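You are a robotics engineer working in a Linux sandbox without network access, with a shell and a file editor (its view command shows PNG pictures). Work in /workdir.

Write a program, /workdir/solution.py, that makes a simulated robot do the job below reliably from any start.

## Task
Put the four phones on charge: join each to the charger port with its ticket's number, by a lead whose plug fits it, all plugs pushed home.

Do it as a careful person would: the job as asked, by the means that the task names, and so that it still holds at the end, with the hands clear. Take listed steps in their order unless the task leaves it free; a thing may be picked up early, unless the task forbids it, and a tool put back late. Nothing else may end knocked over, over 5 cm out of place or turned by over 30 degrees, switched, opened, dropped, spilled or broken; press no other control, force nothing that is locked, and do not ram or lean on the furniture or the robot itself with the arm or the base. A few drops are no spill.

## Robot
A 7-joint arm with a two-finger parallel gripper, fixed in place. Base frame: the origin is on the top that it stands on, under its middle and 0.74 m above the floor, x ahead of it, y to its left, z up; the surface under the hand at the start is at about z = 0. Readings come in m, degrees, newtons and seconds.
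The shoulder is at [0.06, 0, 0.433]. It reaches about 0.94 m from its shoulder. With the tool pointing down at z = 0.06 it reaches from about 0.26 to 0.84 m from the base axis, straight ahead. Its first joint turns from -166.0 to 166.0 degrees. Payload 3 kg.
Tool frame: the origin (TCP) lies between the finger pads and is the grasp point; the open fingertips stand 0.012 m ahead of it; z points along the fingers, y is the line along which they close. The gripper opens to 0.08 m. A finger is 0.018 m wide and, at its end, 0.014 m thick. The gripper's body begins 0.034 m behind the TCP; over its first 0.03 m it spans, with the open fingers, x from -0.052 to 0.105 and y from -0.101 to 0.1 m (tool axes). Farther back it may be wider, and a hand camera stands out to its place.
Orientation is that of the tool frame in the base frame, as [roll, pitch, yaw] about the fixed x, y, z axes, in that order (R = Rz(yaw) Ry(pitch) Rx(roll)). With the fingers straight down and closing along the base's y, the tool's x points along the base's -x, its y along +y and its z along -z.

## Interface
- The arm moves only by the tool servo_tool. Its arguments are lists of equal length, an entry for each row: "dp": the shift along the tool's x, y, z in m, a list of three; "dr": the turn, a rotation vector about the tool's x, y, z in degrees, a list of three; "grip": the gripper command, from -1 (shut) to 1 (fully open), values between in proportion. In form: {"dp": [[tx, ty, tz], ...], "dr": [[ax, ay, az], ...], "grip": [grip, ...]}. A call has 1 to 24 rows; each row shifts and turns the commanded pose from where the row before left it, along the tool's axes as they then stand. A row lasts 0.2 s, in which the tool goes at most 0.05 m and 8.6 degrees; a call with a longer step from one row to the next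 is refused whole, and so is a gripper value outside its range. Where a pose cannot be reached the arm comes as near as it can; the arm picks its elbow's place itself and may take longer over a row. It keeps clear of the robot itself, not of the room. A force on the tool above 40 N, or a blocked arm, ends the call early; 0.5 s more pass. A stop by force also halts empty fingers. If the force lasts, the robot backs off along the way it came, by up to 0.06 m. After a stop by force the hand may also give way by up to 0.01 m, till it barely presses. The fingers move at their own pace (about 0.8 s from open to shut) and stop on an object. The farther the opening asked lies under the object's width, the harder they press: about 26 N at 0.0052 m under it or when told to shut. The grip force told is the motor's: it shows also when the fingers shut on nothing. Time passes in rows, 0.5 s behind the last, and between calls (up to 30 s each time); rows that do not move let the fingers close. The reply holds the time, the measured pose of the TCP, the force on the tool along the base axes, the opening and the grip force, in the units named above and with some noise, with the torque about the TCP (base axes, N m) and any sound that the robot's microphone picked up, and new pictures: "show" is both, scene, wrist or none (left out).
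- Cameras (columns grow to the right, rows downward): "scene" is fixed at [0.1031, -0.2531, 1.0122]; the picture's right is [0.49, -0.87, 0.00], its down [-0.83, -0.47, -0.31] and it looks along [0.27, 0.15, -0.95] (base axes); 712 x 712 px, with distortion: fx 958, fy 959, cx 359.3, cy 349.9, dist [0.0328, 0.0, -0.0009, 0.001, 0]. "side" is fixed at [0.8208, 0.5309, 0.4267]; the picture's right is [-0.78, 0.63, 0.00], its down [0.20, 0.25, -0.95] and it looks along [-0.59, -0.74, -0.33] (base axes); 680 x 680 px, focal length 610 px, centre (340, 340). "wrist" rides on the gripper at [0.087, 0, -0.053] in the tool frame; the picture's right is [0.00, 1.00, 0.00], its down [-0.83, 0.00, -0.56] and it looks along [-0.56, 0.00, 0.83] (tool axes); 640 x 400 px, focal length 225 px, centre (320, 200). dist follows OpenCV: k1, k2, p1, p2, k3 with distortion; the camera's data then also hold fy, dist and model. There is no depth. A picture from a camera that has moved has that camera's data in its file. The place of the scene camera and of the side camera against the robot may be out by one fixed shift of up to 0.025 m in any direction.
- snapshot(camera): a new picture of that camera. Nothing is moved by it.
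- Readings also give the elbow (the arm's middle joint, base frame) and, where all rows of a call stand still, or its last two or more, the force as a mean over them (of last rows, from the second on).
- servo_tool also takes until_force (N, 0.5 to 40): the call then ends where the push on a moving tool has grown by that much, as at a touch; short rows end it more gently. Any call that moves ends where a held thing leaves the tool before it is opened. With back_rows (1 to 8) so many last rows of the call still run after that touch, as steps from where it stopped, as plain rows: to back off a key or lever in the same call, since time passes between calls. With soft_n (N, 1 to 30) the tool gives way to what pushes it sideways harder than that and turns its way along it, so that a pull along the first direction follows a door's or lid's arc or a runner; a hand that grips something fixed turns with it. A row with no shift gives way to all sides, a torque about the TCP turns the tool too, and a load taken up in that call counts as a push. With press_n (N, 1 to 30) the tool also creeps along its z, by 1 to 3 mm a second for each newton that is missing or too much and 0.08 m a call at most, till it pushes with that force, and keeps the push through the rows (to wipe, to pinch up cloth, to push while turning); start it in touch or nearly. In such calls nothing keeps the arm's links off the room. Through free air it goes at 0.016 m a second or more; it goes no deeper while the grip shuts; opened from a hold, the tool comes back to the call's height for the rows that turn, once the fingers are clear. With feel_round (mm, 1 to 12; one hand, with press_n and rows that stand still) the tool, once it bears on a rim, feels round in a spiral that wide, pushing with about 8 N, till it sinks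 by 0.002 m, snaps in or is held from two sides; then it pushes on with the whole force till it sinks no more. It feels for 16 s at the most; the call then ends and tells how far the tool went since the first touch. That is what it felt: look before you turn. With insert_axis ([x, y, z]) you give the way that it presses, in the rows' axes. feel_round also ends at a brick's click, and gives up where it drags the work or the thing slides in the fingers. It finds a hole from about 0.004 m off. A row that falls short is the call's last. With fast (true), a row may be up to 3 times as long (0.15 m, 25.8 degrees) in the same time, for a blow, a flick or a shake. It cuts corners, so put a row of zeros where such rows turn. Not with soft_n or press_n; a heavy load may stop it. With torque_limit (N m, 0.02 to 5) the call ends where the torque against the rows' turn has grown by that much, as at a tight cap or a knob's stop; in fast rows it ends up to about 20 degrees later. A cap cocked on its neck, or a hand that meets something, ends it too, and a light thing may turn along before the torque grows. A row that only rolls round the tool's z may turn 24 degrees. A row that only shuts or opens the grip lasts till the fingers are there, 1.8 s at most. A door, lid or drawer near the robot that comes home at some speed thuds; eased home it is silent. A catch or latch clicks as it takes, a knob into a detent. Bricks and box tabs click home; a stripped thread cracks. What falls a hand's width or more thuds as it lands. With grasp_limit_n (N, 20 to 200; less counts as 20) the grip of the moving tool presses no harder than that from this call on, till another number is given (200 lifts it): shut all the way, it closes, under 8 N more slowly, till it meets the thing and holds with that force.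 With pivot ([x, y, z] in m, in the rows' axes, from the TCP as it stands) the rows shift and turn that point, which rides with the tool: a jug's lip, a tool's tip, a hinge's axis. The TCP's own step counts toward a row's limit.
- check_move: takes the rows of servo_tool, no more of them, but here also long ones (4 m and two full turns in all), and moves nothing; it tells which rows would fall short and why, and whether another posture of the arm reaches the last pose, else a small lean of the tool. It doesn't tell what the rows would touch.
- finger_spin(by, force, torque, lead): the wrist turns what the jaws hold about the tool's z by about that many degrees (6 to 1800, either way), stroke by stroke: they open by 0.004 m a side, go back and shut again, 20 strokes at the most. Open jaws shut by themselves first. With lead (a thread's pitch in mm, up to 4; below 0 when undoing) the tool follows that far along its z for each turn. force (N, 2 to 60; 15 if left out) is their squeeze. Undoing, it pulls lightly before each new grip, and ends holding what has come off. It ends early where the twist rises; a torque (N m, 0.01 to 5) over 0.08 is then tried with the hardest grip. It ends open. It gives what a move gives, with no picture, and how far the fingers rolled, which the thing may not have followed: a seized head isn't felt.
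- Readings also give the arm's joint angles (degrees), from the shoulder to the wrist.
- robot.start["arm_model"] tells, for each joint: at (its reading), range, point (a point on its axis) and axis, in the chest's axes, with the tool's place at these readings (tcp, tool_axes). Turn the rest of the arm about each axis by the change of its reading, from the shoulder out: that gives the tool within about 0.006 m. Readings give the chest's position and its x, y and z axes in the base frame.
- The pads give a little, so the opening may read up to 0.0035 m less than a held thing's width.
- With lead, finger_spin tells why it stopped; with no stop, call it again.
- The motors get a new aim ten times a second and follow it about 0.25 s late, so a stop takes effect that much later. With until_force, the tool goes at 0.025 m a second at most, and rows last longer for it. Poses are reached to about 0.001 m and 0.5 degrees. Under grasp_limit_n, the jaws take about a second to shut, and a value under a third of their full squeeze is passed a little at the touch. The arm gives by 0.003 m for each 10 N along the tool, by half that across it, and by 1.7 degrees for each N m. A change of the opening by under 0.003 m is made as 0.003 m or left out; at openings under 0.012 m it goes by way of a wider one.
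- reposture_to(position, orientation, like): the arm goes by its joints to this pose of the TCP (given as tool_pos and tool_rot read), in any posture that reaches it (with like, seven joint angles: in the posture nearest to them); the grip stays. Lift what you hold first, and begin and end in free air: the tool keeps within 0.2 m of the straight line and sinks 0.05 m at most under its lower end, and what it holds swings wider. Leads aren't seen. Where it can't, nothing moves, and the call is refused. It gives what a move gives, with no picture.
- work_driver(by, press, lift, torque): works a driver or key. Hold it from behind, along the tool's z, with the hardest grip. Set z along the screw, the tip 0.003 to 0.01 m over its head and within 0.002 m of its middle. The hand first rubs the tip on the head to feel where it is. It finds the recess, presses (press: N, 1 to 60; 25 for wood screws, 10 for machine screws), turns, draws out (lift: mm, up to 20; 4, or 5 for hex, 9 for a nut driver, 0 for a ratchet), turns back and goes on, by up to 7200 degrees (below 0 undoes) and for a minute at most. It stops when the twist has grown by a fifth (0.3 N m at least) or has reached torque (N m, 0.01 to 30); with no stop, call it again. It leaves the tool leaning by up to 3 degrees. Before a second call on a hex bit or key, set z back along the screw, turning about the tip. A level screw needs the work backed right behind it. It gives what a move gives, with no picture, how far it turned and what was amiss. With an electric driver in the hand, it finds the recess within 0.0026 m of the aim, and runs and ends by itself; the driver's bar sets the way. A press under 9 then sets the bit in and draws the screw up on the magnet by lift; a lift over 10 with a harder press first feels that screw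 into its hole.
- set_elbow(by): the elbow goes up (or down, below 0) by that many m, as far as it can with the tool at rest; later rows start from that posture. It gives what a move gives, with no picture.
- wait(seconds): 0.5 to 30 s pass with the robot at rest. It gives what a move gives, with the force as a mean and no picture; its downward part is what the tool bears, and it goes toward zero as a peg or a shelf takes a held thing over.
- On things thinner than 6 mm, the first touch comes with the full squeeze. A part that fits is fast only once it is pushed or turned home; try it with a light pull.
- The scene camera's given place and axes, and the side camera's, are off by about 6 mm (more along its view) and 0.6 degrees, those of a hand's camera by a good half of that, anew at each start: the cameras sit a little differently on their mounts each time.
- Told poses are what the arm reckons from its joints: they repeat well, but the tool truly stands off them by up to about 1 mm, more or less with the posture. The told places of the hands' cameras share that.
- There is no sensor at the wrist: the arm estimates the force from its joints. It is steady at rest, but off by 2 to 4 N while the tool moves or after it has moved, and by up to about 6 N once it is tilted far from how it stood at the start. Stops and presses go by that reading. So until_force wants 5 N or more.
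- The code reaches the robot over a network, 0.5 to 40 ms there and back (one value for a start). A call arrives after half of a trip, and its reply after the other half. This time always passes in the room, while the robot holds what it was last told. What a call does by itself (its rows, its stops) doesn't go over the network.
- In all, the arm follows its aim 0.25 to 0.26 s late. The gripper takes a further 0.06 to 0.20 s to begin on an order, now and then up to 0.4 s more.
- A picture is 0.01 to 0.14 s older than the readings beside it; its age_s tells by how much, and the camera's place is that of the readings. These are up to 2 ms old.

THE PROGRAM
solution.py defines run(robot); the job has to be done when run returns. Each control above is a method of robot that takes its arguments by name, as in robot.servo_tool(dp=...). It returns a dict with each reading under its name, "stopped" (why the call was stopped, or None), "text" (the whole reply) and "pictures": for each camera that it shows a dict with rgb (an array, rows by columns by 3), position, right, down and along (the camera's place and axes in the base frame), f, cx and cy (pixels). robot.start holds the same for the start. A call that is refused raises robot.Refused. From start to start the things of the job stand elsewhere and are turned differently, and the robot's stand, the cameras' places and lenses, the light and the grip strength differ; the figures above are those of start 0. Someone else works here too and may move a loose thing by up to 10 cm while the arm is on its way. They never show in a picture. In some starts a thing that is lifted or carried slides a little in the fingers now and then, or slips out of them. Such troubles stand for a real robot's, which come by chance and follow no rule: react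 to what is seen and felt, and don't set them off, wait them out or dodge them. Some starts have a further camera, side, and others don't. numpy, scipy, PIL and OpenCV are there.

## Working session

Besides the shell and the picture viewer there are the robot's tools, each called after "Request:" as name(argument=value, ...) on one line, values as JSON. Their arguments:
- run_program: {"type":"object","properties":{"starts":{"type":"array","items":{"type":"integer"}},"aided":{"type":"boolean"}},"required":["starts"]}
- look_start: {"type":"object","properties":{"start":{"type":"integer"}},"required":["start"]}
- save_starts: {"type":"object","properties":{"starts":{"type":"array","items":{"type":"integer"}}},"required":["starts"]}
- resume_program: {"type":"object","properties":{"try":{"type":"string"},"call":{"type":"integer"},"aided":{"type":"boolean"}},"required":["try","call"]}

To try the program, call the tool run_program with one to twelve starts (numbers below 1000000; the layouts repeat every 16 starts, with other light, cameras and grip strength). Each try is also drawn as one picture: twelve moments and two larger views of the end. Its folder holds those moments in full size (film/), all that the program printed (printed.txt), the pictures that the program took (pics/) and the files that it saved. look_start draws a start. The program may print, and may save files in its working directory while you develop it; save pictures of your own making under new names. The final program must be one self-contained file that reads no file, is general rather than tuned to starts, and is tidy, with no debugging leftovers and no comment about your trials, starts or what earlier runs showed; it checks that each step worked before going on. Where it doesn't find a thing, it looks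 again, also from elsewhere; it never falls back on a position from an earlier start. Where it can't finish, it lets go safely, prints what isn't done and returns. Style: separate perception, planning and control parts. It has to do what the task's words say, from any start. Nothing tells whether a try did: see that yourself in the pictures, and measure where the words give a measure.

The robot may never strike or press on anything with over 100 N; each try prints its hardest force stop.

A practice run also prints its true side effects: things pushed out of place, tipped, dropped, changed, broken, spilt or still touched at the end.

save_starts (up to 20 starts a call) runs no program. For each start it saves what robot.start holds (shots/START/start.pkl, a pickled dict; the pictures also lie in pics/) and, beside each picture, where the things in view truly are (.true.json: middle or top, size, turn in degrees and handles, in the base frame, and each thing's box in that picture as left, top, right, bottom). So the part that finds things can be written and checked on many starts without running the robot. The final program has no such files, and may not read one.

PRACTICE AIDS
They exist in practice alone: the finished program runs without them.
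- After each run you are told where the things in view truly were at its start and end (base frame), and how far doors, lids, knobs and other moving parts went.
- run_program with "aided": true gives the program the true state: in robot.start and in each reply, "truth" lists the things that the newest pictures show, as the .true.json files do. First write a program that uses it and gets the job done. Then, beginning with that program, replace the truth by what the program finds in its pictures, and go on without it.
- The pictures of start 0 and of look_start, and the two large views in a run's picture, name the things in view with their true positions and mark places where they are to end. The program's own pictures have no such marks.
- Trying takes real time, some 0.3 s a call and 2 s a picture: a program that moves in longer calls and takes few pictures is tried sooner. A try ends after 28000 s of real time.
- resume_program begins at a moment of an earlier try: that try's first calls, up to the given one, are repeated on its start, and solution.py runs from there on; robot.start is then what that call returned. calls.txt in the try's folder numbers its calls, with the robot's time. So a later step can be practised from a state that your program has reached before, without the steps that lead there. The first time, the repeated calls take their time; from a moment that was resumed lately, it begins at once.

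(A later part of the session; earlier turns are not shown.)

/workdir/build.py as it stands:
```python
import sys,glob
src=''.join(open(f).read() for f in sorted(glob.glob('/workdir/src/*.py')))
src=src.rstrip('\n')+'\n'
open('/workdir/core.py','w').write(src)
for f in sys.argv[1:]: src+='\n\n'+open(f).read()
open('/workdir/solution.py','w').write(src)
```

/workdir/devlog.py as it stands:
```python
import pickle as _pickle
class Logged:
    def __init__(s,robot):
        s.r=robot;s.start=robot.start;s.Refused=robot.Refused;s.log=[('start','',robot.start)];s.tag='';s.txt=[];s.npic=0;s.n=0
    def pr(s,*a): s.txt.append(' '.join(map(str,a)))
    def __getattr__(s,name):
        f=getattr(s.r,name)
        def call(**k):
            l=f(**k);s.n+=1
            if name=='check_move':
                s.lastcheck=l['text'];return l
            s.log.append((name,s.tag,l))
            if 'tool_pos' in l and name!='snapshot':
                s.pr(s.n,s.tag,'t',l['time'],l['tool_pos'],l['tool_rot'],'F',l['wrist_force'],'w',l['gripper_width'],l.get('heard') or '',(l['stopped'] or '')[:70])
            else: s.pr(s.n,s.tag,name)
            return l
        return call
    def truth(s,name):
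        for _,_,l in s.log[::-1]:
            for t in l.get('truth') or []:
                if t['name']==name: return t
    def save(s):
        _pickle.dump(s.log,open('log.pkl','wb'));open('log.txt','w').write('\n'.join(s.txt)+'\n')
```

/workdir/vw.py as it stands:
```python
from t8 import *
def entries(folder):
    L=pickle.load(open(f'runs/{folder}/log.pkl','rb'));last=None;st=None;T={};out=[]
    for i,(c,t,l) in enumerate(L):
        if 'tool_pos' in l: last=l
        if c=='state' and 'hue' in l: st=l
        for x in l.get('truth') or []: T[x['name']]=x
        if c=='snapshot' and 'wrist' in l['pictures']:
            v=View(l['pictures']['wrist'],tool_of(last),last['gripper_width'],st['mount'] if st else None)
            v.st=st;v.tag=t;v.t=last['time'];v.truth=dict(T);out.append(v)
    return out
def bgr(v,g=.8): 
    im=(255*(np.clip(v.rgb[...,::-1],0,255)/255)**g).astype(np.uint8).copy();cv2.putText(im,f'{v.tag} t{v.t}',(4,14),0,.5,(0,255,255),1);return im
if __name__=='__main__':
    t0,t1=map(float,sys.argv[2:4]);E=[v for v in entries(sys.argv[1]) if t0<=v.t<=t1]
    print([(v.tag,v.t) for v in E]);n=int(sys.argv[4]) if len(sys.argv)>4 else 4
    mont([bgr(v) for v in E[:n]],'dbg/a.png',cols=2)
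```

Request:
run_program(starts=[91,92,93,94,95,96,97,98], aided=true)

```text
start 91: the program ran to its end; ended at 387 s after 300 calls; force stops 0; side effects: none; picture: runs/024_start91/film.png
truly, at the start (base frame, m): black charging lead middle [0.612, 0.351, 0.002]; black wide plug middle [0.596, 0.229, 0.004], turned -175.0 degrees; black round plug middle [0.652, 0.232, 0.004], turned -175.0 degrees; white charging lead middle [0.506, 0.277, 0.002]; white wide plug middle [0.466, 0.16, 0.004], turned 174.0 degrees; white flat plug middle [0.522, 0.156, 0.004], turned 174.0 degrees; grey charging lead middle [0.414, 0.316, 0.002]; grey wide plug middle [0.404, 0.193, 0.004], turned 162.0 degrees; grey round plug middle [0.35, 0.208, 0.004], turned 162.0 degrees; orange charging lead middle [0.24, 0.366, 0.002]; orange wide plug middle [0.254, 0.244, 0.004], turned 173.0 degrees; orange flat plug middle [0.198, 0.251, 0.004], turned 173.0 degrees
truly, at the end (base frame, m): black charging lead middle [0.462, 0.213, 0.018]; black wide plug middle [0.441, 0.097, 0.039], turned -180.0 degrees; black round plug middle [0.508, 0.094, 0.035], turned 180.0 degrees; white charging lead middle [0.478, 0.204, 0.017]; white wide plug middle [0.373, 0.097, 0.039], turned 180.0 degrees; white flat plug middle [0.586, 0.097, 0.035], turned -180.0 degrees; grey charging lead middle [0.324, 0.211, 0.017]; grey wide plug middle [0.339, 0.097, 0.039], turned 180.0 degrees; grey round plug middle [0.272, 0.094, 0.035], turned 180.0 degrees; orange charging lead middle [0.294, 0.204, 0.018]; orange wide plug middle [0.407, 0.097, 0.039], turned -180.0 degrees; orange flat plug middle [0.192, 0.097, 0.035], turned -180.0 degrees; black customer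 phone middle [0.587, 0.016, 0.035], turned -180.0 degrees; blue customer phone middle [0.508, 0.029, 0.035], turned 180.0 degrees; red customer phone middle [0.272, 0.029, 0.035], turned -180.0 degrees
All four phones are joined to their ports.

start 92: the program ran to its end; ended at 367 s after 282 calls; force stops 0; side effects: none; picture: runs/024_start92/film.png
truly, at the start (base frame, m): black charging lead middle [0.619, -0.304, 0.002]; black wide plug middle [0.496, -0.306, 0.004], turned 104.0 degrees; black round plug middle [0.508, -0.361, 0.004], turned 104.0 degrees; white charging lead middle [0.464, -0.138, 0.002]; white wide plug middle [0.38, -0.228, 0.004], turned 150.0 degrees; white flat plug middle [0.429, -0.255, 0.004], turned 150.0 degrees; grey charging lead middle [0.406, -0.049, 0.002]; grey wide plug middle [0.343, -0.155, 0.004], turned 136.0 degrees; grey round plug middle [0.301, -0.118, 0.004], turned 136.0 degrees; orange charging lead middle [0.327, 0.007, 0.002]; orange wide plug middle [0.251, -0.089, 0.004], turned 128.0 degrees; orange flat plug middle [0.217, -0.044, 0.004], turned 128.0 degrees; blue customer phone middle [0.345, -0.374, 0.035], turned 135.0 degrees; red customer phone middle [0.178, -0.207, 0.035], turned 135.0 degrees; black customer phone middle [0.391, -0.439, 0.035], turned 135.0 degrees
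truly, at the end (base frame, m): black charging lead middle [0.443, -0.212, 0.018]; black wide plug middle [0.345, -0.279, 0.039], turned 135.0 degrees; black round plug middle [0.39, -0.328, 0.035], turned 135.0 degrees; white charging lead middle [0.447, -0.229, 0.017]; white wide plug middle [0.297, -0.231, 0.039], turned 135.0 degrees; white flat plug middle [0.449, -0.382, 0.035], turned 135.0 degrees; grey charging lead middle [0.343, -0.113, 0.017]; grey wide plug middle [0.273, -0.207, 0.039], turned 135.0 degrees; grey round plug middle [0.223, -0.161, 0.035], turned 136.0 degrees; orange charging lead middle [0.319, -0.101, 0.019]; orange wide plug middle [0.321, -0.255, 0.039], turned 135.0 degrees; orange flat plug middle [0.17, -0.103, 0.035], turned 135.0 degrees; black customer phone middle [0.391, -0.439, 0.035], turned 135.0 degrees; blue customer phone middle [0.344, -0.374, 0.035], turned 135.0 degrees; red customer phone middle [0.177, -0.207, 0.035], turned 135.0 degrees
All four phones are joined to their ports.

start 93: the program ran to its end; ended at 418 s after 323 calls; force stops 0; side effects: none; picture: runs/024_start93/film.png
truly, at the start (base frame, m): black charging lead middle [0.637, 0.441, 0.0]; black wide plug middle [0.602, 0.323, 0.004], turned 176.0 degrees; black round plug middle [0.658, 0.317, 0.004], turned 176.0 degrees; white charging lead middle [0.489, 0.313, 0.002]; white wide plug middle [0.516, 0.193, 0.004], turned -154.0 degrees; white flat plug middle [0.565, 0.219, 0.004], turned -154.0 degrees; grey charging lead middle [0.449, 0.357, 0.003]; grey wide plug middle [0.442, 0.235, 0.004], turned 166.0 degrees; grey round plug middle [0.386, 0.247, 0.004], turned 165.0 degrees; orange charging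 lead middle [0.123, 0.293, 0.002]; orange wide plug middle [0.216, 0.212, 0.004], turned -144.0 degrees; orange flat plug middle [0.169, 0.18, 0.004], turned -144.0 degrees
truly, at the end (base frame, m): black charging lead middle [0.513, 0.263, 0.018]; black wide plug middle [0.491, 0.147, 0.039], turned -180.0 degrees; black round plug middle [0.558, 0.144, 0.035], turned -180.0 degrees; white charging lead middle [0.528, 0.254, 0.017]; white wide plug middle [0.423, 0.147, 0.039], turned 180.0 degrees; white flat plug middle [0.637, 0.147, 0.035], turned -180.0 degrees; grey charging lead middle [0.381, 0.26, 0.017]; grey wide plug middle [0.389, 0.147, 0.039], turned 180.0 degrees; grey round plug middle [0.322, 0.144, 0.035], turned -180.0 degrees; orange charging lead middle [0.347, 0.254, 0.018]; orange wide plug middle [0.457, 0.147, 0.039], turned -180.0 degrees; orange flat plug middle [0.242, 0.147, 0.035], turned -180.0 degrees; black customer phone middle [0.637, 0.066, 0.035], turned 180.0 degrees; blue customer phone middle [0.558, 0.079, 0.035], turned -180.0 degrees; red customer phone middle [0.322, 0.079, 0.035], turned -180.0 degrees
All four phones are joined to their ports.

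start 94: the program ran to its end; ended at 585 s after 584 calls; force stops 3, the hardest at 40 N; side effects: none; picture: runs/024_start94/film.png
truly, at the start (base frame, m): black charging lead middle [0.668, -0.437, 0.002]; black wide plug middle [0.545, -0.432, 0.004], turned 101.0 degrees; black round plug middle [0.553, -0.487, 0.004], turned 101.0 degrees; white charging lead middle [0.537, -0.149, 0.002]; white wide plug middle [0.431, -0.212, 0.004], turned 134.0 degrees; white flat plug middle [0.471, -0.252, 0.004], turned 134.0 degrees; grey charging lead middle [0.357, -0.052, 0.003]; grey wide plug middle [0.289, -0.153, 0.004], turned 134.0 degrees; grey round plug middle [0.248, -0.115, 0.004], turned 134.0 degrees; orange charging lead middle [0.424, -0.021, 0.002]; orange wide plug middle [0.362, -0.128, 0.004], turned 136.0 degrees; orange flat plug middle [0.323, -0.088, 0.004], turned 136.0 degrees; blue customer phone middle [0.38, -0.409, 0.035], turned 135.0 degrees; red customer phone middle [0.213, -0.242, 0.035], turned 135.0 degrees; black customer phone middle [0.427, -0.474, 0.035], turned 135.0 degrees; white customer phone middle [0.148, -0.196, 0.035], turned 135.0 degrees
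truly, at the end (base frame, m): black charging lead middle [0.479, -0.248, 0.018]; black wide plug middle [0.38, -0.314, 0.039], turned 135.0 degrees; black round plug middle [0.426, -0.364, 0.035], turned 135.0 degrees; white charging lead middle [0.483, -0.265, 0.018]; white wide plug middle [0.332, -0.266, 0.039], turned 135.0 degrees; white flat plug middle [0.484, -0.417, 0.035], turned 135.0 degrees; grey charging lead middle [0.382, -0.155, 0.018]; grey wide plug middle [0.308, -0.242, 0.039], turned 135.0 degrees; grey round plug middle [0.259, -0.196, 0.035], turned 135.0 degrees; orange charging lead middle [0.415, -0.134, 0.011]; orange wide plug middle [0.356, -0.29, 0.039], turned 135.0 degrees; orange flat plug middle [0.291, -0.093, 0.004], turned 108.0 degrees; blue customer phone middle [0.38, -0.41, 0.035], turned 135.0 degrees; black customer phone middle [0.426, -0.475, 0.035], turned 135.0 degrees; red customer phone middle [0.213, -0.243, 0.035], turned 135.0 degrees; white customer phone middle [0.148, -0.196, 0.035], turned 135.0 degrees
Not done: no plug is home in the phone with ticket 2.

start 95: the program ran to its end; ended at 424 s after 336 calls; force stops 1, the hardest at 40 N; side effects: none; picture: runs/024_start95/film.png
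truly, at the start (base frame, m): black charging lead middle [0.58, 0.31, 0.002]; black wide plug middle [0.575, 0.187, 0.004], turned -169.0 degrees; black round plug middle [0.63, 0.195, 0.004], turned -169.0 degrees; white charging lead middle [0.475, 0.326, 0.002]; white wide plug middle [0.461, 0.204, 0.004], turned -174.0 degrees; white flat plug middle [0.516, 0.212, 0.004], turned -174.0 degrees; grey charging lead middle [0.348, 0.262, 0.002]; grey wide plug middle [0.32, 0.142, 0.004], turned 153.0 degrees; grey round plug middle [0.269, 0.166, 0.004], turned 153.0 degrees; orange charging lead middle [0.253, 0.358, 0.002]; orange wide plug middle [0.299, 0.244, 0.004], turned -171.0 degrees; orange flat plug middle [0.243, 0.237, 0.004], turned -171.0 degrees; blue customer phone middle [0.558, 0.029, 0.035], turned 180.0 degrees; red customer phone middle [0.322, 0.029, 0.035], turned 180.0 degrees; black customer phone middle [0.637, 0.016, 0.035], turned 180.0 degrees; white customer phone middle [0.243, 0.016, 0.035], turned 180.0 degrees
truly, at the end (base frame, m): black charging lead middle [0.511, 0.213, 0.017]; black wide plug middle [0.491, 0.097, 0.039], turned -180.0 degrees; black round plug middle [0.558, 0.094, 0.035], turned 180.0 degrees; white charging lead middle [0.529, 0.204, 0.017]; white wide plug middle [0.423, 0.097, 0.039], turned 180.0 degrees; white flat plug middle [0.637, 0.097, 0.035], turned -180.0 degrees; grey charging lead middle [0.366, 0.213, 0.017]; grey wide plug middle [0.389, 0.097, 0.039], turned 180.0 degrees; grey round plug middle [0.322, 0.094, 0.035], turned -180.0 degrees; orange charging lead middle [0.349, 0.205, 0.019]; orange wide plug middle [0.457, 0.097, 0.039], turned -180.0 degrees; orange flat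 plug middle [0.243, 0.097, 0.035], turned 180.0 degrees; black customer phone middle [0.637, 0.016, 0.035], turned -180.0 degrees; blue customer phone middle [0.558, 0.029, 0.035], turned 180.0 degrees; red customer phone middle [0.322, 0.029, 0.035], turned 180.0 degrees
All four phones are joined to their ports.

start 96: the program ran to its end; ended at 873 s after 733 calls; force stops 0; side effects: none; picture: runs/024_start96/film.png
truly, at the start (base frame, m): black charging lead middle [0.655, -0.286, 0.002]; black wide plug middle [0.534, -0.306, 0.004], turned 112.0 degrees; black round plug middle [0.553, -0.359, 0.004], turned 112.0 degrees; white charging lead middle [0.533, -0.089, 0.003]; white wide plug middle [0.467, -0.193, 0.004], turned 159.0 degrees; white flat plug middle [0.52, -0.21, 0.004], turned 159.0 degrees; grey charging lead middle [0.528, -0.054, 0.003]; grey wide plug middle [0.434, -0.148, 0.005], turned 122.0 degrees; grey round plug middle [0.416, -0.084, 0.004], turned 130.0 degrees; orange charging lead middle [0.289, 0.096, 0.002]; orange wide plug middle [0.265, -0.024, 0.004], turned 155.0 degrees; orange flat plug middle [0.214, 0.001, 0.004], turned 155.0 degrees
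truly, at the end (base frame, m): black charging lead middle [0.479, -0.179, 0.015]; black wide plug middle [0.38, -0.243, 0.039], turned 135.0 degrees; black round plug middle [0.425, -0.293, 0.035], turned 135.0 degrees; white charging lead middle [0.471, -0.187, 0.018]; white wide plug middle [0.332, -0.196, 0.039], turned 135.0 degrees; white flat plug middle [0.484, -0.346, 0.035], turned 135.0 degrees; grey charging lead middle [0.373, -0.011, 0.009]; grey wide plug middle [0.397, -0.095, 0.007], turned 125.0 degrees; grey round plug middle [0.258, -0.126, 0.035], turned 135.0 degrees; orange charging lead middle [0.335, -0.059, 0.023]; orange wide plug middle [0.356, -0.219, 0.039], turned 135.0 degrees; orange flat plug middle [0.205, -0.067, 0.035], turned 135.0 degrees; blue customer phone middle [0.38, -0.339, 0.035], turned 135.0 degrees; black customer phone middle [0.427, -0.404, 0.035], turned 135.0 degrees; red customer phone middle [0.213, -0.172, 0.035], turned 135.0 degrees; white customer phone middle [0.148, -0.125, 0.035], turned 135.0 degrees
Not done: no plug is home in port 4.

start 97: the program ran to its end; ended at 483 s after 357 calls; force stops 0; side effects: none; picture: runs/024_start97/film.png
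truly, at the start (base frame, m): black charging lead middle [0.578, 0.412, 0.002]; black wide plug middle [0.573, 0.289, 0.004], turned -169.0 degrees; black round plug middle [0.629, 0.298, 0.004], turned -169.0 degrees; white charging lead middle [0.415, 0.368, 0.004]; white wide plug middle [0.444, 0.245, 0.005], turned -158.0 degrees; white flat plug middle [0.488, 0.275, 0.004], turned -155.0 degrees; grey charging lead middle [0.418, 0.305, 0.002]; grey wide plug middle [0.392, 0.186, 0.004], turned 154.0 degrees; grey round plug middle [0.339, 0.206, 0.004], turned 157.0 degrees; orange charging lead middle [0.229, 0.306, 0.002]; orange wide plug middle [0.222, 0.183, 0.004], turned 164.0 degrees; orange flat plug middle [0.168, 0.2, 0.004], turned 164.0 degrees
truly, at the end (base frame, m): black charging lead middle [0.507, 0.261, 0.018]; black wide plug middle [0.491, 0.147, 0.039], turned -180.0 degrees; black round plug middle [0.558, 0.144, 0.035], turned 180.0 degrees; white charging lead middle [0.526, 0.254, 0.017]; white wide plug middle [0.423, 0.147, 0.039], turned 180.0 degrees; white flat plug middle [0.637, 0.147, 0.035], turned -180.0 degrees; grey charging lead middle [0.359, 0.264, 0.016]; grey wide plug middle [0.389, 0.147, 0.039], turned -180.0 degrees; grey round plug middle [0.322, 0.144, 0.035], turned 180.0 degrees; orange charging lead middle [0.345, 0.254, 0.019]; orange wide plug middle [0.457, 0.147, 0.039], turned -180.0 degrees; orange flat plug middle [0.243, 0.147, 0.035], turned -180.0 degrees; black customer phone middle [0.637, 0.066, 0.035], turned -180.0 degrees; blue customer phone middle [0.558, 0.079, 0.035], turned 180.0 degrees; red customer phone middle [0.322, 0.079, 0.035], turned -180.0 degrees
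All four phones are joined to their ports.

start 98: the program ran to its end; ended at 401 s after 308 calls; force stops 0; side effects: none; picture: runs/024_start98/film.png
truly, at the start (base frame, m): black charging lead middle [0.661, -0.332, 0.002]; black wide plug middle [0.538, -0.338, 0.004], turned 106.0 degrees; black round plug middle [0.551, -0.392, 0.004], turned 106.0 degrees; white charging lead middle [0.547, -0.266, 0.002]; white wide plug middle [0.434, -0.313, 0.004], turned 126.0 degrees; white flat plug middle [0.468, -0.358, 0.004], turned 126.0 degrees; grey charging lead middle [0.479, -0.164, 0.002]; grey wide plug middle [0.376, -0.232, 0.004], turned 110.0 degrees; grey round plug middle [0.354, -0.18, 0.004], turned 110.0 degrees; orange charging lead middle [0.398, -0.009, 0.002]; orange wide plug middle [0.294, -0.074, 0.004], turned 109.0 degrees; orange flat plug middle [0.277, -0.021, 0.004], turned 109.0 degrees
truly, at the end (base frame, m): black charging lead middle [0.444, -0.284, 0.017]; black wide plug middle [0.345, -0.35, 0.039], turned 135.0 degrees; black round plug middle [0.391, -0.399, 0.035], turned 135.0 degrees; white charging lead middle [0.447, -0.299, 0.018]; white wide plug middle [0.297, -0.302, 0.039], turned 135.0 degrees; white flat plug middle [0.449, -0.452, 0.035], turned 135.0 degrees; grey charging lead middle [0.345, -0.188, 0.017]; grey wide plug middle [0.273, -0.278, 0.039], turned 135.0 degrees; grey round plug middle [0.223, -0.232, 0.035], turned 135.0 degrees; orange charging lead middle [0.316, -0.169, 0.019]; orange wide plug middle [0.321, -0.326, 0.039], turned 135.0 degrees; orange flat plug middle [0.17, -0.173, 0.035], turned 135.0 degrees; black customer phone middle [0.391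, -0.51, 0.035], turned 135.0 degrees; blue customer phone middle [0.345, -0.445, 0.035], turned 135.0 degrees; red customer phone middle [0.177, -0.278, 0.035], turned 135.0 degrees
All four phones are joined to their ports.
```

```bash
cd /workdir && python3 sm.py 024_start94 024_start96
```

```text
== 024_start94

28 t18 wide[14, -6]: (0.4328, -0.2102 -135,q0.97) take[8,h-135,at -16]=0.0009 in=True
55 t61 flat[14, -6]: (0.4718, -0.2506 -135,q0.96) take[8,h-135,at -16]=0.0010 in=True
82 t100 wide[11, -4]: (0.2898, -0.1519 -136,q0.96) take[8,h-136,at -16]=0.0010 in=True
109 t138 wide[10, -12]: (0.3639, -0.1262 -134,q0.98) take[8,h-134,at -16]=0.0007 in=True untwist
137 t180 round[11, -4]: (0.2519, -0.1122 -148,q0.96) take[8,h-148,at -16]=0.0009 in=True untwist
165 t222 flat[10, -12]: (0.3231, -0.0894 -138,q0.98) take[20,h-138,at -35]=None
188 t246 flat[10, -12]: (0.3161, -0.0893 -147,q0.99) TOW take[6,h-150,along 4]=0.0000
218 t268 flat[10, -12]: untwist (0.2828, -0.0913 -153,q0.99) take[20,h-153,at -35]=None
242 t289 flat[10, -12]: (0.2812, -0.0915 -158,q0.99) TOW !!FORCE(262 touch_mat) take[6,h-161,along 4]=0.0004
269 t310 flat[10, -12]: untwist (0.2791, -0.0606 -165,q0.99) take[20,h-165,at -35]=None
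293 t331 wide[6, -5]: (0.5464, -0.4306 -169,q0.98) take[8,h-169,at -16]=0.0009 in=True
320 t364 round[6, -5]: (0.5539, -0.4818 -109,q0.98) take[8,h-123,at -16]=0.0007 in=True
344 t400 flat[10, -12]: (0.2758, -0.0553 -175,q0.99) TOW take[6,h-176,along 4]=0.0000
371 t421 flat[10, -12]: (0.2853, -0.0878 -163,q0.99) take[20,h-163,at -35]=None
394 t437 flat[10, -12]: (0.2855, -0.0876 -162,q0.99) TOW take[6,h-163,along 4]=0.0000
421 t456 flat[10, -12]: (0.2945, -0.1126 -155,q0.98) !!FORCE(439 touch_mat) take[20,h-155,at -35]=None
444 t472 flat[10, -12]: (0.2941, -0.1124 -154,q0.98) TOW take[6,h-156,along 4]=0.0005
471 t495 flat[10, -12]: untwist (0.2825, -0.0877 -156,q0.99) !!FORCE(490 touch_mat) take[20,h-156,at -35]=None
495 t516 flat[10, -12]: (0.2808, -0.0885 -156,q0.99) TOW take[6,h-159,along 4]=0.0000
522 t538 flat[10, -12]: untwist (0.2806, -0.0625 -163,q0.99) take[20,h-163,at -35]=None
546 t558 flat[10, -12]: (0.2792, -0.0615 -169,q0.99) TOW take[6,h-171,along 4]=0.0005 review=True
== 024_start96
 roll_for [phone 2] = -22.0000
29 t19 wide[14, -6]: (0.4677, -0.1917 -111,q0.98) take[8,h-111,at -16]=0.0011 in=True
56 t60 wide[7, -4]: (0.5347, -0.3052 -157,q0.98) take[8,h-157,at -16]=0.0011 in=True
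83 t98 wide[11, -4]: PARK(round,[11, -4]) (0.4188, -0.0815 -140,q0.97) TOW
89 t109 wide[11, -4]: PARK(round,[11, -4]) (0.419, -0.081 -140,q0.97) TOW
95 t115 wide[11, -4]: (0.4121, -0.1279 -125,q0.89) TOW PARK(flat,[14, -6]) (0.5211, -0.2101 -112,q0.98) take[8,h-112,at -16]=0.0010 LAY_DOWN
118 t143 round[7, -4]: (0.5535, -0.3555 -98,q0.98) take[8,h-98,at -16]=0.0008 in=True
145 t173 wide[11, -4]: (0.4103, -0.1262 -132,q0.88) TOW PARK(flat,[14, -6]) (0.5374, -0.2476 -117,q0.98) take[8,h-117,at -16]=0.0009 LAY_DOWN
168 t205 wide[11, -4]: (0.4104, -0.1261 -138,q0.88) TOW take[6,h-138,along 8]=0.0002 !!SOUND(182 tow pop) review=False
197 t232 wide[14, -6]: out=None
204 t239 wide[14, -6]: (0.3639, -0.1936 -175,q0.98) TOW take[25,h-151,along 4]=0.0000
224 t261 wide[14, -6]: (0.448, -0.1215 -164,q0.96) take[8,h-164,at -16]=0.0011 in=True
251 t292 wide[10, -12]: PARK(wide,[11, -4]) (0.4294, -0.1218 -162,q0.92) TOW
257 t304 wide[10, -12]: PARK(wide,[11, -4]) (0.4296, -0.1216 -162,q0.90) TOW take[6,h-152,along 6]=0.0000 !!SOUND(271 tow pop) untwist review=False
287 t331 wide[14, -6]: out=None
294 t339 wide[10, -12]: (0.2659, -0.0229 -115,q0.99) take[8,h-115,at -16]=0.0007 in=True
321 t372 flat[10, -12]: PARK(wide,[14, -6]) (0.3598, -0.1886 177,q0.95) TOW PARK(flat,[10, -12]) (0.2162, -0.0035 -171,q0.99) take[32,h-171,at -19]=0.0011 LAY_DOWN
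344 t404 flat[10, -12]: PARK(wide,[14, -6]) (0.3603, -0.1885 177,q0.96) TOW PARK(flat,[10, -12]) (0.2841, -0.0305 -167,q0.99) take[8,h-167,at -16]=0.0010 LAY_DOWN
367 t434 flat[10, -12]: untwist (0.2876, -0.0296 -163,q0.99) take[8,h-163,at -16]=0.0008 in=True
392 t468 flat[10, -12]: out in=True untwist
417 t503 round[11, -4]: (0.4275, -0.0787 -167,q0.90) take[8,h165,at -16]=0.0010 in=True untwist
446 t542 flat[14, -6]: (0.5161, -0.3025 -145,q0.97) take[8,h-145,at -16]=0.0013 in=True
473 t579 wide[11, -4]: (0.4787, -0.1877 -156,q0.87) TOW TOW take[6,h-80,along 16]=0.0000
496 t606 wide[11, -4]: (0.465, -0.1003 -145,q0.87) take[8,h-131,at -16]=0.0010 LAY_DOWN
517 t630 wide[11, -4]: (0.4273, -0.0871 -158,q0.91) FLATTEN
532 t647 wide[11, -4]: untwist (0.4362, -0.1045 -155,q0.80) take[8,h-155,at -16]=0.0005 LAY_DOWN !!SOUND(546 lay_down pop) review=False
566 t680 flat[14, -6]: out=None
573 t687 flat[14, -6]: (0.5018, -0.2792 -112,q0.98) take[8,h-112,at -16]=0.0010 in=True
603 t721 wide[11, -4]: (0.5401, -0.0971 -93,q0.82) FLATTEN
624 t752 wide[14, -6]: untwist (0.4151, -0.1566 -134,q0.97) take[20,h-134,at -17]=0.0011 in=True
649 t781 wide[11, -4]: (0.5234, -0.0923 -92,q0.95) take[8,h-92,at -16]=0.0009 None LAY_DOWN
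672 t808 wide[11, -4]: (0.4824, -0.1754 -131,q0.98) FLATTEN
687 t825 wide[11, -4]: (0.4825, -0.1846 -118,q0.98) take[8,h-118,at -16]=0.0010 None LAY_DOWN
710 t849 wide[11, -4]: (0.3985, -0.0924 -143,q0.98) FLATTEN untwist review=True
```

```bash
cd /workdir && cat vw2.py tp.py rs.py
```

```text
from vw import *
f=sys.argv[1];ts=list(map(float,sys.argv[2:]));E=entries(f)
mont([cv2.resize(bgr(min(E,key=lambda v:abs(v.t-t))),None,fx=.8,fy=.8,interpolation=cv2.INTER_AREA) for t in ts],'dbg/a.png',cols=3)
import sys,pickle,numpy as np
L=pickle.load(open(f'runs/{sys.argv[1]}/log.pkl','rb'));name=sys.argv[2];t0,t1=float(sys.argv[3]),float(sys.argv[4]);t=0;last=None
for c,tag,l in L:
    t=l.get('time',t)
    for x in l.get('truth') or []:
        if x['name'].startswith(name) and t0<=t<=t1:
            k=(x['centre'],x.get('yaw'),x.get('tilt'),x.get('foot_top_z'))
            if last is None or np.abs(np.subtract(k[0],last[0])).max()>.0015 or abs(k[1]-last[1])>2: print(t,tag,*k);last=k
import sys,pickle,os
L=pickle.load(open(f'runs/{sys.argv[1]}/log.pkl','rb'))
st=[l for c,t,l in L if c=='state' and l.get('call')==int(sys.argv[2])][0]
open('resume_state.py','w').write('RESUME='+repr(pickle.dumps(st))+'\n')
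os.system('python3 build.py devlog.py dev.py resume_state.py '+' '.join(sys.argv[3:]))
```

```bash
cd /workdir && export OMP_NUM_THREADS=1 && awk '/call 165 /,/call 218 /' runs/024_start94/log.txt | cut -c1-230 | head -70; python3 vw2.py 024_start94 229 249 274 316 425 460
```

```text
>> advance [End(flat,[10, -12])] call 165 t 221.9
167 find t 232.1 [0.3594, -0.0522, 0.0973] [-179.9, -34.0, -134.8] F [2.5, 0.1, -1.8] w 0.08  
168 find snapshot
<< find  = [mat,Plug(flat,[0.3231, -0.0894, 0.004],-138,q0.98)]
181 take t 236.9 [0.3408, -0.0737, 0.0448] [179.9, -20.1, -137.4] F [-0.2, 0.4, -1.0] w 0.0127  
182 touch_mat t 237.8 [0.341, -0.0729, 0.0211] [179.9, -20.1, -137.4] F [1.3, 0.2, -0.2] w 0.0127  
183 touch_mat t 241.1 [0.3409, -0.0729, 0.0143] [179.9, -20.0, -137.4] F [0.8, 2.2, -1.2] w 0.0127  stopped in row 14: the force on the tool changed by as much as was ask
<< touch_mat  = -0.0001
184 take t 241.9 [0.3409, -0.0729, 0.0143] [179.9, -20.0, -137.4] F [0.8, 2.2, -1.3] w 0.0127  
185 take t 242.8 [0.3412, -0.073, 0.0156] [-180.0, -20.0, -137.4] F [1.9, 2.0, -0.3] w 0.0019  
186 take t 243.7 [0.3412, -0.073, 0.0152] [179.9, -20.0, -137.4] F [0.8, 1.9, -1.4] w 0.0129  
188 take t 245.9 [0.3403, -0.0735, 0.2105] [179.9, -20.0, -137.4] F [1.5, 1.3, -1.3] w 0.0129  
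<< take [End(flat,[10, -12]),Grip(lean 20,h-138,at -35,cost 3.6),0.0005] = None
>> advance [End(flat,[10, -12])] call 188 t 245.9
190 find t 247.4 [0.3608, -0.0521, 0.097] [-179.7, -34.0, -135.2] F [1.7, 1.1, -1.1] w 0.08  
191 find snapshot
<< find  = [mat,Plug(flat,[0.3161, -0.0893, 0.004],-147,q0.99)]
>> tow [End(flat,[10, -12]),Plug(flat,[0.3161, -0.0893, 0.004],-147,q0.99),1] call 204 t 247.4
206 tow t 252.9 [0.3845, -0.0339, 0.0981] [179.8, -33.9, -134.5] F [1.5, 0.5, -1.1] w 0.08  
207 tow snapshot
209 take t 255.2 [0.3476, -0.0694, 0.0427] [179.7, -6.0, -150.4] F [1.7, 0.8, 0.1] w 0.0139  
210 touch_mat t 256.1 [0.3474, -0.0699, 0.0195] [-179.8, -6.1, -150.4] F [-0.1, 0.1, -0.1] w 0.0139  
211 touch_mat t 259.1 [0.3482, -0.0698, 0.0129] [-179.8, -6.1, -150.4] F [1.0, 0.4, -0.7] w 0.0139  stopped in row 12: the force on the tool changed by as much as was ask
<< touch_mat  = 0.0000
212 take t 259.8 [0.3482, -0.0698, 0.0129] [-179.8, -6.1, -150.4] F [1.1, 0.5, -1.0] w 0.0139  
213 take t 260.8 [0.3483, -0.0698, 0.0129] [-179.8, -6.1, -150.4] F [1.3, 0.2, -1.0] w 0.0019  
<< take [End(flat,[10, -12]),Grip(lean 6,h-150,along 4,cost 0.4),0.0005] = 0.0000
215 tow t 263.4 [0.3183, -0.0721, 0.0191] [-179.8, -6.1, -150.4] F [0.3, 0.3, -1.6] w 0.0019  
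216 tow t 264.5 [0.3181, -0.0723, 0.0192] [-179.8, -6.1, -150.4] F [0.4, 0.2, -1.6] w 0.0435  
218 tow t 268.2 [0.3179, -0.0723, 0.2104] [-179.7, -5.9, -150.3] F [0.4, 1.3, -1.7] w 0.0435  
>> advance [End(flat,[10, -12])] call 218 t 268.2
```

View /workdir/dbg/a.png

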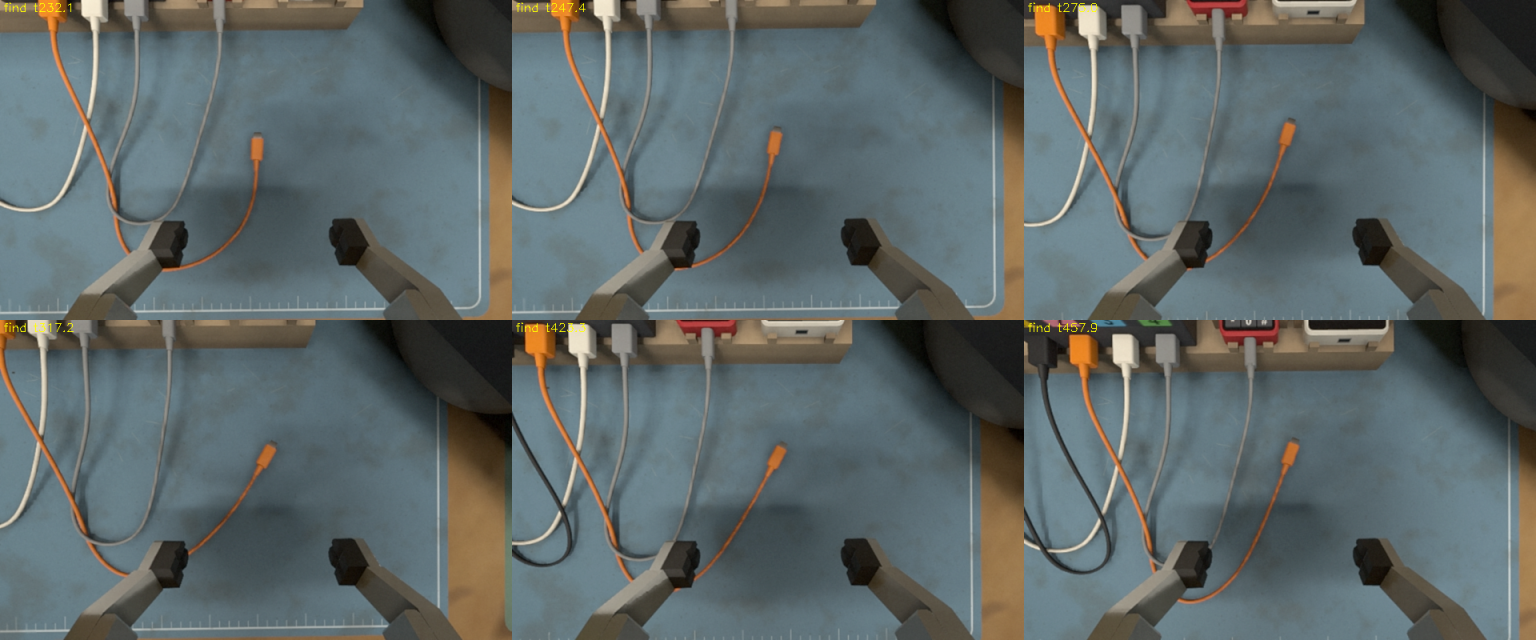

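```bash
cd /workdir && export OMP_NUM_THREADS=1 && python3 - <<'E'
import glob,re,collections
C=collections.defaultdict(list)
for f in sorted(glob.glob('runs/0[12][0-9]_start*/log.txt')):
    if int(f.split('/')[1][:3])<16: continue
    L=open(f).read().split('\n')
    for i,l in enumerate(L):
        m=re.match(r'<< take \[End\((\w+),.*Grip\(lean (-?\d+),h.*?,(at -?\d+M?|along).*= (.*)',l)
        if m:
            nxt=next((x for x in L[i+1:] if x.startswith(('<< plug_in','>> advance','>> lay_down'))),'')
            C[(m[3],int(m[2]),m[1] if m[3]!='along' else '')].append('miss' if m[4]=='None' else 'in' if 'plug_in' in nxt and 'True' in nxt else 'notin' if 'plug_in' in nxt else 'laid' if 'lay_down' in nxt else 'ok')
for k in sorted(C): print(k,dict(collections.Counter(C[k])))
E
python3 vw2.py 024_start96 104 118 208 242 297 585
```

```text
('along', -12, '') {'ok': 2}
('along', 6, '') {'ok': 52, 'miss': 9}
('along', 25, '') {'ok': 3}
('at -13M', 8, 'wide') {'miss': 1, 'laid': 1}
('at -16', 8, 'flat') {'in': 50, 'laid': 19, 'notin': 2, 'ok': 1}
('at -16', 8, 'round') {'laid': 17, 'in': 58, 'miss': 1, 'notin': 2, 'ok': 1}
('at -16', 8, 'wide') {'in': 97, 'laid': 8, 'miss': 3, 'notin': 2, 'ok': 1}
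('at -17', 20, 'flat') {'in': 4, 'ok': 1, 'miss': 1}
('at -17', 20, 'round') {'in': 1}
('at -17', 20, 'wide') {'in': 20, 'laid': 2, 'notin': 1}
('at -19', 32, 'flat') {'in': 6, 'laid': 1}
('at -19', 32, 'round') {'in': 1}
('at -19', 32, 'wide') {'miss': 1, 'notin': 1}
('at -24M', 8, 'flat') {'laid': 4}
('at -24M', 8, 'round') {'miss': 1}
('at -24M', 8, 'wide') {'miss': 2, 'laid': 2}
('at -26M', 20, 'wide') {'laid': 1}
('at -28M', 32, 'wide') {'laid': 1}
('at -31M', 8, 'wide') {'miss': 1}
('at -34', 8, 'flat') {'in': 4, 'notin': 1}
('at -34', 8, 'round') {'in': 2, 'notin': 1, 'miss': 1}
('at -34', 8, 'wide') {'in': 7, 'notin': 1}
('at -34M', 8, 'flat') {'laid': 1, 'miss': 1}
('at -34M', 8, 'wide') {'miss': 1}
('at -35', 20, 'flat') {'miss': 8}
('at -37', 32, 'flat') {'miss': 1}
('at -37M', 32, 'flat') {'miss': 1}
('at -5M', 8, 'round') {'laid': 2, 'miss': 1}
('at 7M', 8, 'round') {'laid': 1}
```

View /workdir/dbg/a.png

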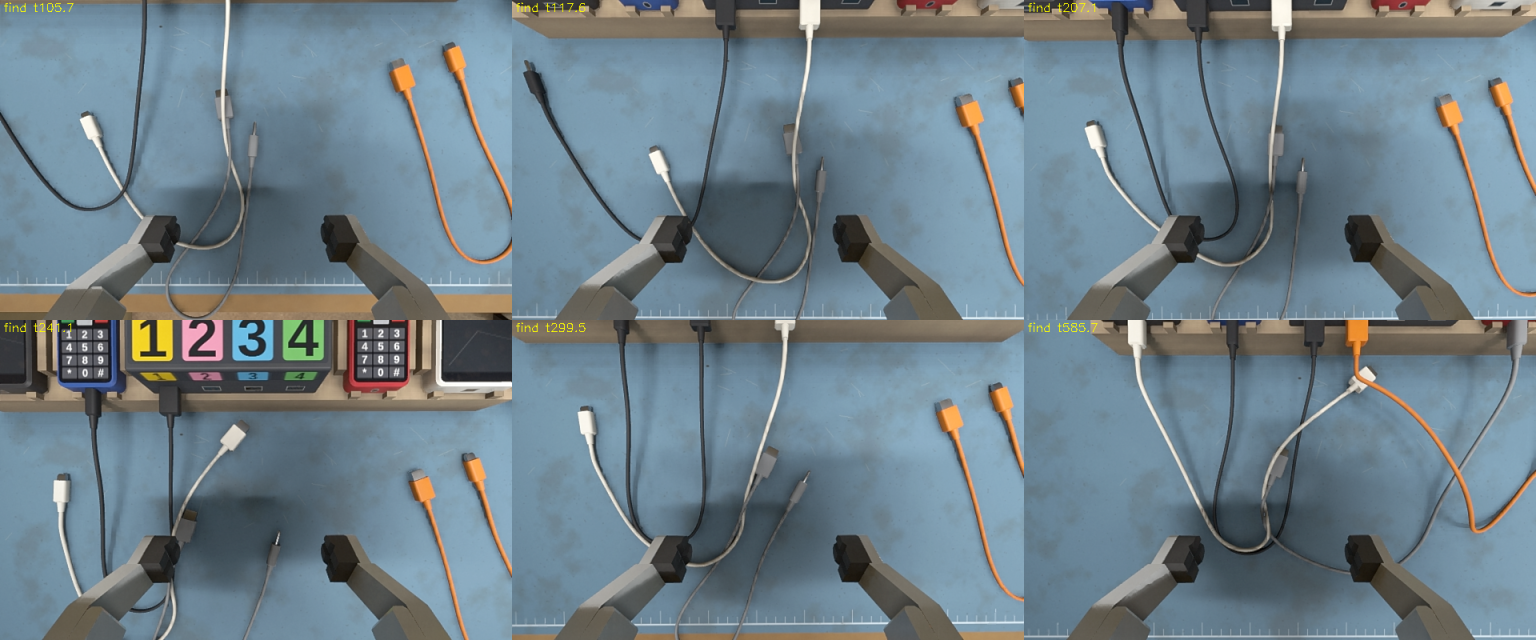

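```bash
cd /workdir && export OMP_NUM_THREADS=1 && python3 tp.py 024_start96 'grey wide' 0 900 | cut -c1-110 | head -90; python3 vw2.py 024_start96 10 608 632 724 783 810 827 851 870
```

```text
0.0  [0.434, -0.148, 0.005] 122.0 89 [0.0, 0.009]
43.6 advance [0.435, -0.146, 0.006] 127.0 79 [-0.002, 0.014]
45.5 carry [0.429, -0.137, 0.005] 154.0 83 [-0.001, 0.012]
46.4 carry [0.428, -0.136, 0.005] 157.0 85 [-0.001, 0.011]
48.0 plug_in [0.425, -0.135, 0.005] 158.0 87 [0.0, 0.01]
50.2 plug_in [0.42, -0.134, 0.005] 154.0 86 [-0.001, 0.011]
53.0 plug_in [0.415, -0.131, 0.005] 148.0 87 [0.0, 0.01]
55.2 plug_in [0.411, -0.129, 0.005] 145.0 86 [-0.001, 0.011]
136.4 lay_down [0.41, -0.127, 0.005] 139.0 86 [-0.001, 0.01]
198.0 lay_down [0.41, -0.127, 0.005] 133.0 87 [-0.001, 0.01]
221.8 tow [0.467, -0.168, 0.006] 103.0 81 [-0.001, 0.014]
223.5 tow [0.462, -0.163, 0.006] 119.0 83 [-0.001, 0.012]
255.2 take [0.455, -0.146, 0.005] 103.0 88 [0.0, 0.009]
258.1 tow [0.487, -0.119, 0.005] 113.0 86 [-0.001, 0.011]
259.4 tow [0.485, -0.121, 0.004] 106.0 90 [0.0, 0.008]
275.9 advance [0.485, -0.121, 0.006] 104.0 83 [-0.001, 0.012]
278.0 carry [0.431, -0.122, 0.007] 113.0 77 [-0.002, 0.015]
280.5 plug_in [0.429, -0.122, 0.006] 112.0 81 [-0.001, 0.013]
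285.6 plug_in [0.429, -0.123, 0.005] 109.0 84 [-0.001, 0.012]
319.9 tow [0.481, -0.196, 0.007] 96.0 74 [-0.002, 0.017]
321.0 tow [0.48, -0.194, 0.007] 101.0 76 [-0.002, 0.016]
524.8 carry [0.479, -0.19, 0.007] 111.0 76 [-0.002, 0.016]
525.7 carry [0.478, -0.189, 0.007] 114.0 76 [-0.002, 0.016]
603.0 tow [0.458, -0.092, 0.013] 167.0 83 [0.002, 0.025]
604.1 tow [0.463, -0.097, 0.011] 122.0 89 [0.002, 0.019]
606.1 tow [0.464, -0.1, 0.01] 122.0 91 [0.001, 0.019]
620.4 take [0.464, -0.102, 0.013] -165.0 89 [0.004, 0.021]
621.7 advance [0.473, -0.091, 0.052] -73.0 89 [0.044, 0.06]
622.9 lay_down [0.439, -0.082, 0.058] -72.0 89 [0.05, 0.066]
624.0 touch_mat [0.429, -0.093, 0.019] -69.0 90 [0.011, 0.027]
627.4 touch_mat [0.429, -0.093, 0.012] -69.0 90 [0.004, 0.02]
628.3 lay_down [0.43, -0.091, 0.013] 101.0 101 [0.0, 0.026]
630.2 lay_down [0.426, -0.088, 0.008] 114.0 86 [-0.001, 0.017]
638.0 flatten [0.426, -0.089, 0.007] 111.0 90 [-0.001, 0.014]
639.1 flatten [0.427, -0.091, 0.008] 111.0 90 [-0.001, 0.017]
640.2 flatten [0.428, -0.095, 0.008] 111.0 90 [0.0, 0.017]
641.4 flatten [0.429, -0.097, 0.008] -68.0 90 [0.0, 0.017]
642.5 flatten [0.431, -0.1, 0.008] -69.0 90 [-0.001, 0.017]
643.6 flatten [0.431, -0.103, 0.007] -69.0 90 [-0.001, 0.015]
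644.7 flatten [0.433, -0.105, 0.006] -69.0 90 [0.0, 0.013]
647.3 flatten [0.433, -0.106, 0.008] 113.0 90 [-0.001, 0.017]
661.1 take [0.431, -0.106, 0.011] 14.0 93 [0.002, 0.02]
662.4 advance [0.445, -0.1, 0.051] 14.0 93 [0.042, 0.06]
664.0 lay_down [0.522, -0.044, 0.055] 33.0 93 [0.046, 0.064]
665.1 touch_mat [0.512, -0.055, 0.017] 33.0 93 [0.008, 0.026]
668.0 touch_mat [0.512, -0.056, 0.012] 34.0 93 [0.002, 0.021]
668.9 lay_down [0.51, -0.054, 0.011] 142.0 87 [0.001, 0.021]
670.8 lay_down [0.508, -0.053, 0.01] 141.0 86 [0.0, 0.02]
706.1 carry [0.511, -0.056, 0.011] 163.0 84 [0.0, 0.022]
707.0 carry [0.529, -0.08, 0.008] 150.0 90 [0.0, 0.017]
707.0 carry [0.531, -0.082, 0.008] 152.0 90 [0.0, 0.017]
708.6 plug_in [0.54, -0.092, 0.008] 172.0 90 [-0.001, 0.017]
711.0 plug_in [0.54, -0.095, 0.008] 175.0 90 [-0.001, 0.017]
716.4 plug_in [0.54, -0.097, 0.008] 178.0 90 [-0.001, 0.017]
744.2 flatten [0.537, -0.098, 0.007] 177.0 90 [-0.001, 0.014]
745.3 flatten [0.537, -0.097, 0.006] -179.0 89 [-0.001, 0.012]
746.4 flatten [0.535, -0.097, 0.005] -177.0 91 [0.0, 0.01]
747.5 flatten [0.53, -0.097, 0.005] -177.0 93 [-0.001, 0.01]
748.6 flatten [0.525, -0.096, 0.005] -177.0 92 [-0.001, 0.01]
749.7 flatten [0.518, -0.095, 0.005] -177.0 93 [-0.001, 0.01]
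752.3 flatten [0.519, -0.094, 0.007] 179.0 85 [0.001, 0.013]
769.4 carry [0.52, -0.094, 0.008] -180.0 86 [0.001, 0.015]
775.8 plug_in [0.523, -0.093, 0.008] 176.0 92 [-0.001, 0.017]
794.0 advance [0.523, -0.078, 0.048] 175.0 93 [0.038, 0.057]
796.7 carry [0.353, -0.126, 0.056] 133.0 93 [0.046, 0.065]
797.6 carry [0.335, -0.144, 0.056] 133.0 93 [0.046, 0.065]
799.9 lay_down [0.493, -0.166, 0.055] 133.0 93 [0.046, 0.065]
801.0 touch_mat [0.482, -0.176, 0.015] 133.0 93 [0.006, 0.025]
804.8 touch_mat [0.483, -0.176, 0.008] 132.0 93 [-0.002, 0.018]
805.7 lay_down [0.482, -0.176, 0.008] 140.0 88 [-0.002, 0.017]
816.2 flatten [0.484, -0.179, 0.008] 138.0 90 [-0.001, 0.017]
817.5 flatten [0.486, -0.181, 0.008] 138.0 90 [0.0, 0.016]
818.9 flatten [0.488, -0.183, 0.008] -42.0 90 [-0.001, 0.017]
820.2 flatten [0.49, -0.185, 0.007] -42.0 90 [-0.001, 0.016]
821.3 flatten [0.493, -0.187, 0.006] -41.0 90 [-0.001, 0.013]
822.6 flatten [0.493, -0.188, 0.005] -37.0 90 [0.0, 0.01]
825.2 flatten [0.482, -0.186, 0.008] 156.0 85 [-0.002, 0.019]
837.0 advance [0.489, -0.172, 0.049] 157.0 85 [0.038, 0.059]
839.3 carry [0.352, -0.127, 0.055] 140.0 85 [0.045, 0.066]
840.2 carry [0.335, -0.143, 0.056] 140.0 85 [0.046, 0.066]
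842.0 lay_down [0.407, -0.08, 0.056] 140.0 85 [0.046, 0.067]
843.1 touch_mat [0.396, -0.092, 0.015] 140.0 85 [0.004, 0.025]
846.1 touch_mat [0.397, -0.092, 0.008] 140.0 85 [-0.002, 0.018]
847.0 lay_down [0.398, -0.093, 0.008] 130.0 88 [-0.002, 0.017]
856.7 flatten [0.398, -0.093, 0.007] 127.0 90 [-0.001, 0.015]
858.0 flatten [0.396, -0.092, 0.006] 126.0 90 [-0.001, 0.012]
859.3 flatten [0.395, -0.091, 0.004] 127.0 90 [0.0, 0.008]
862.1 flatten [0.397, -0.095, 0.007] 125.0 90 [-0.001, 0.016]
```

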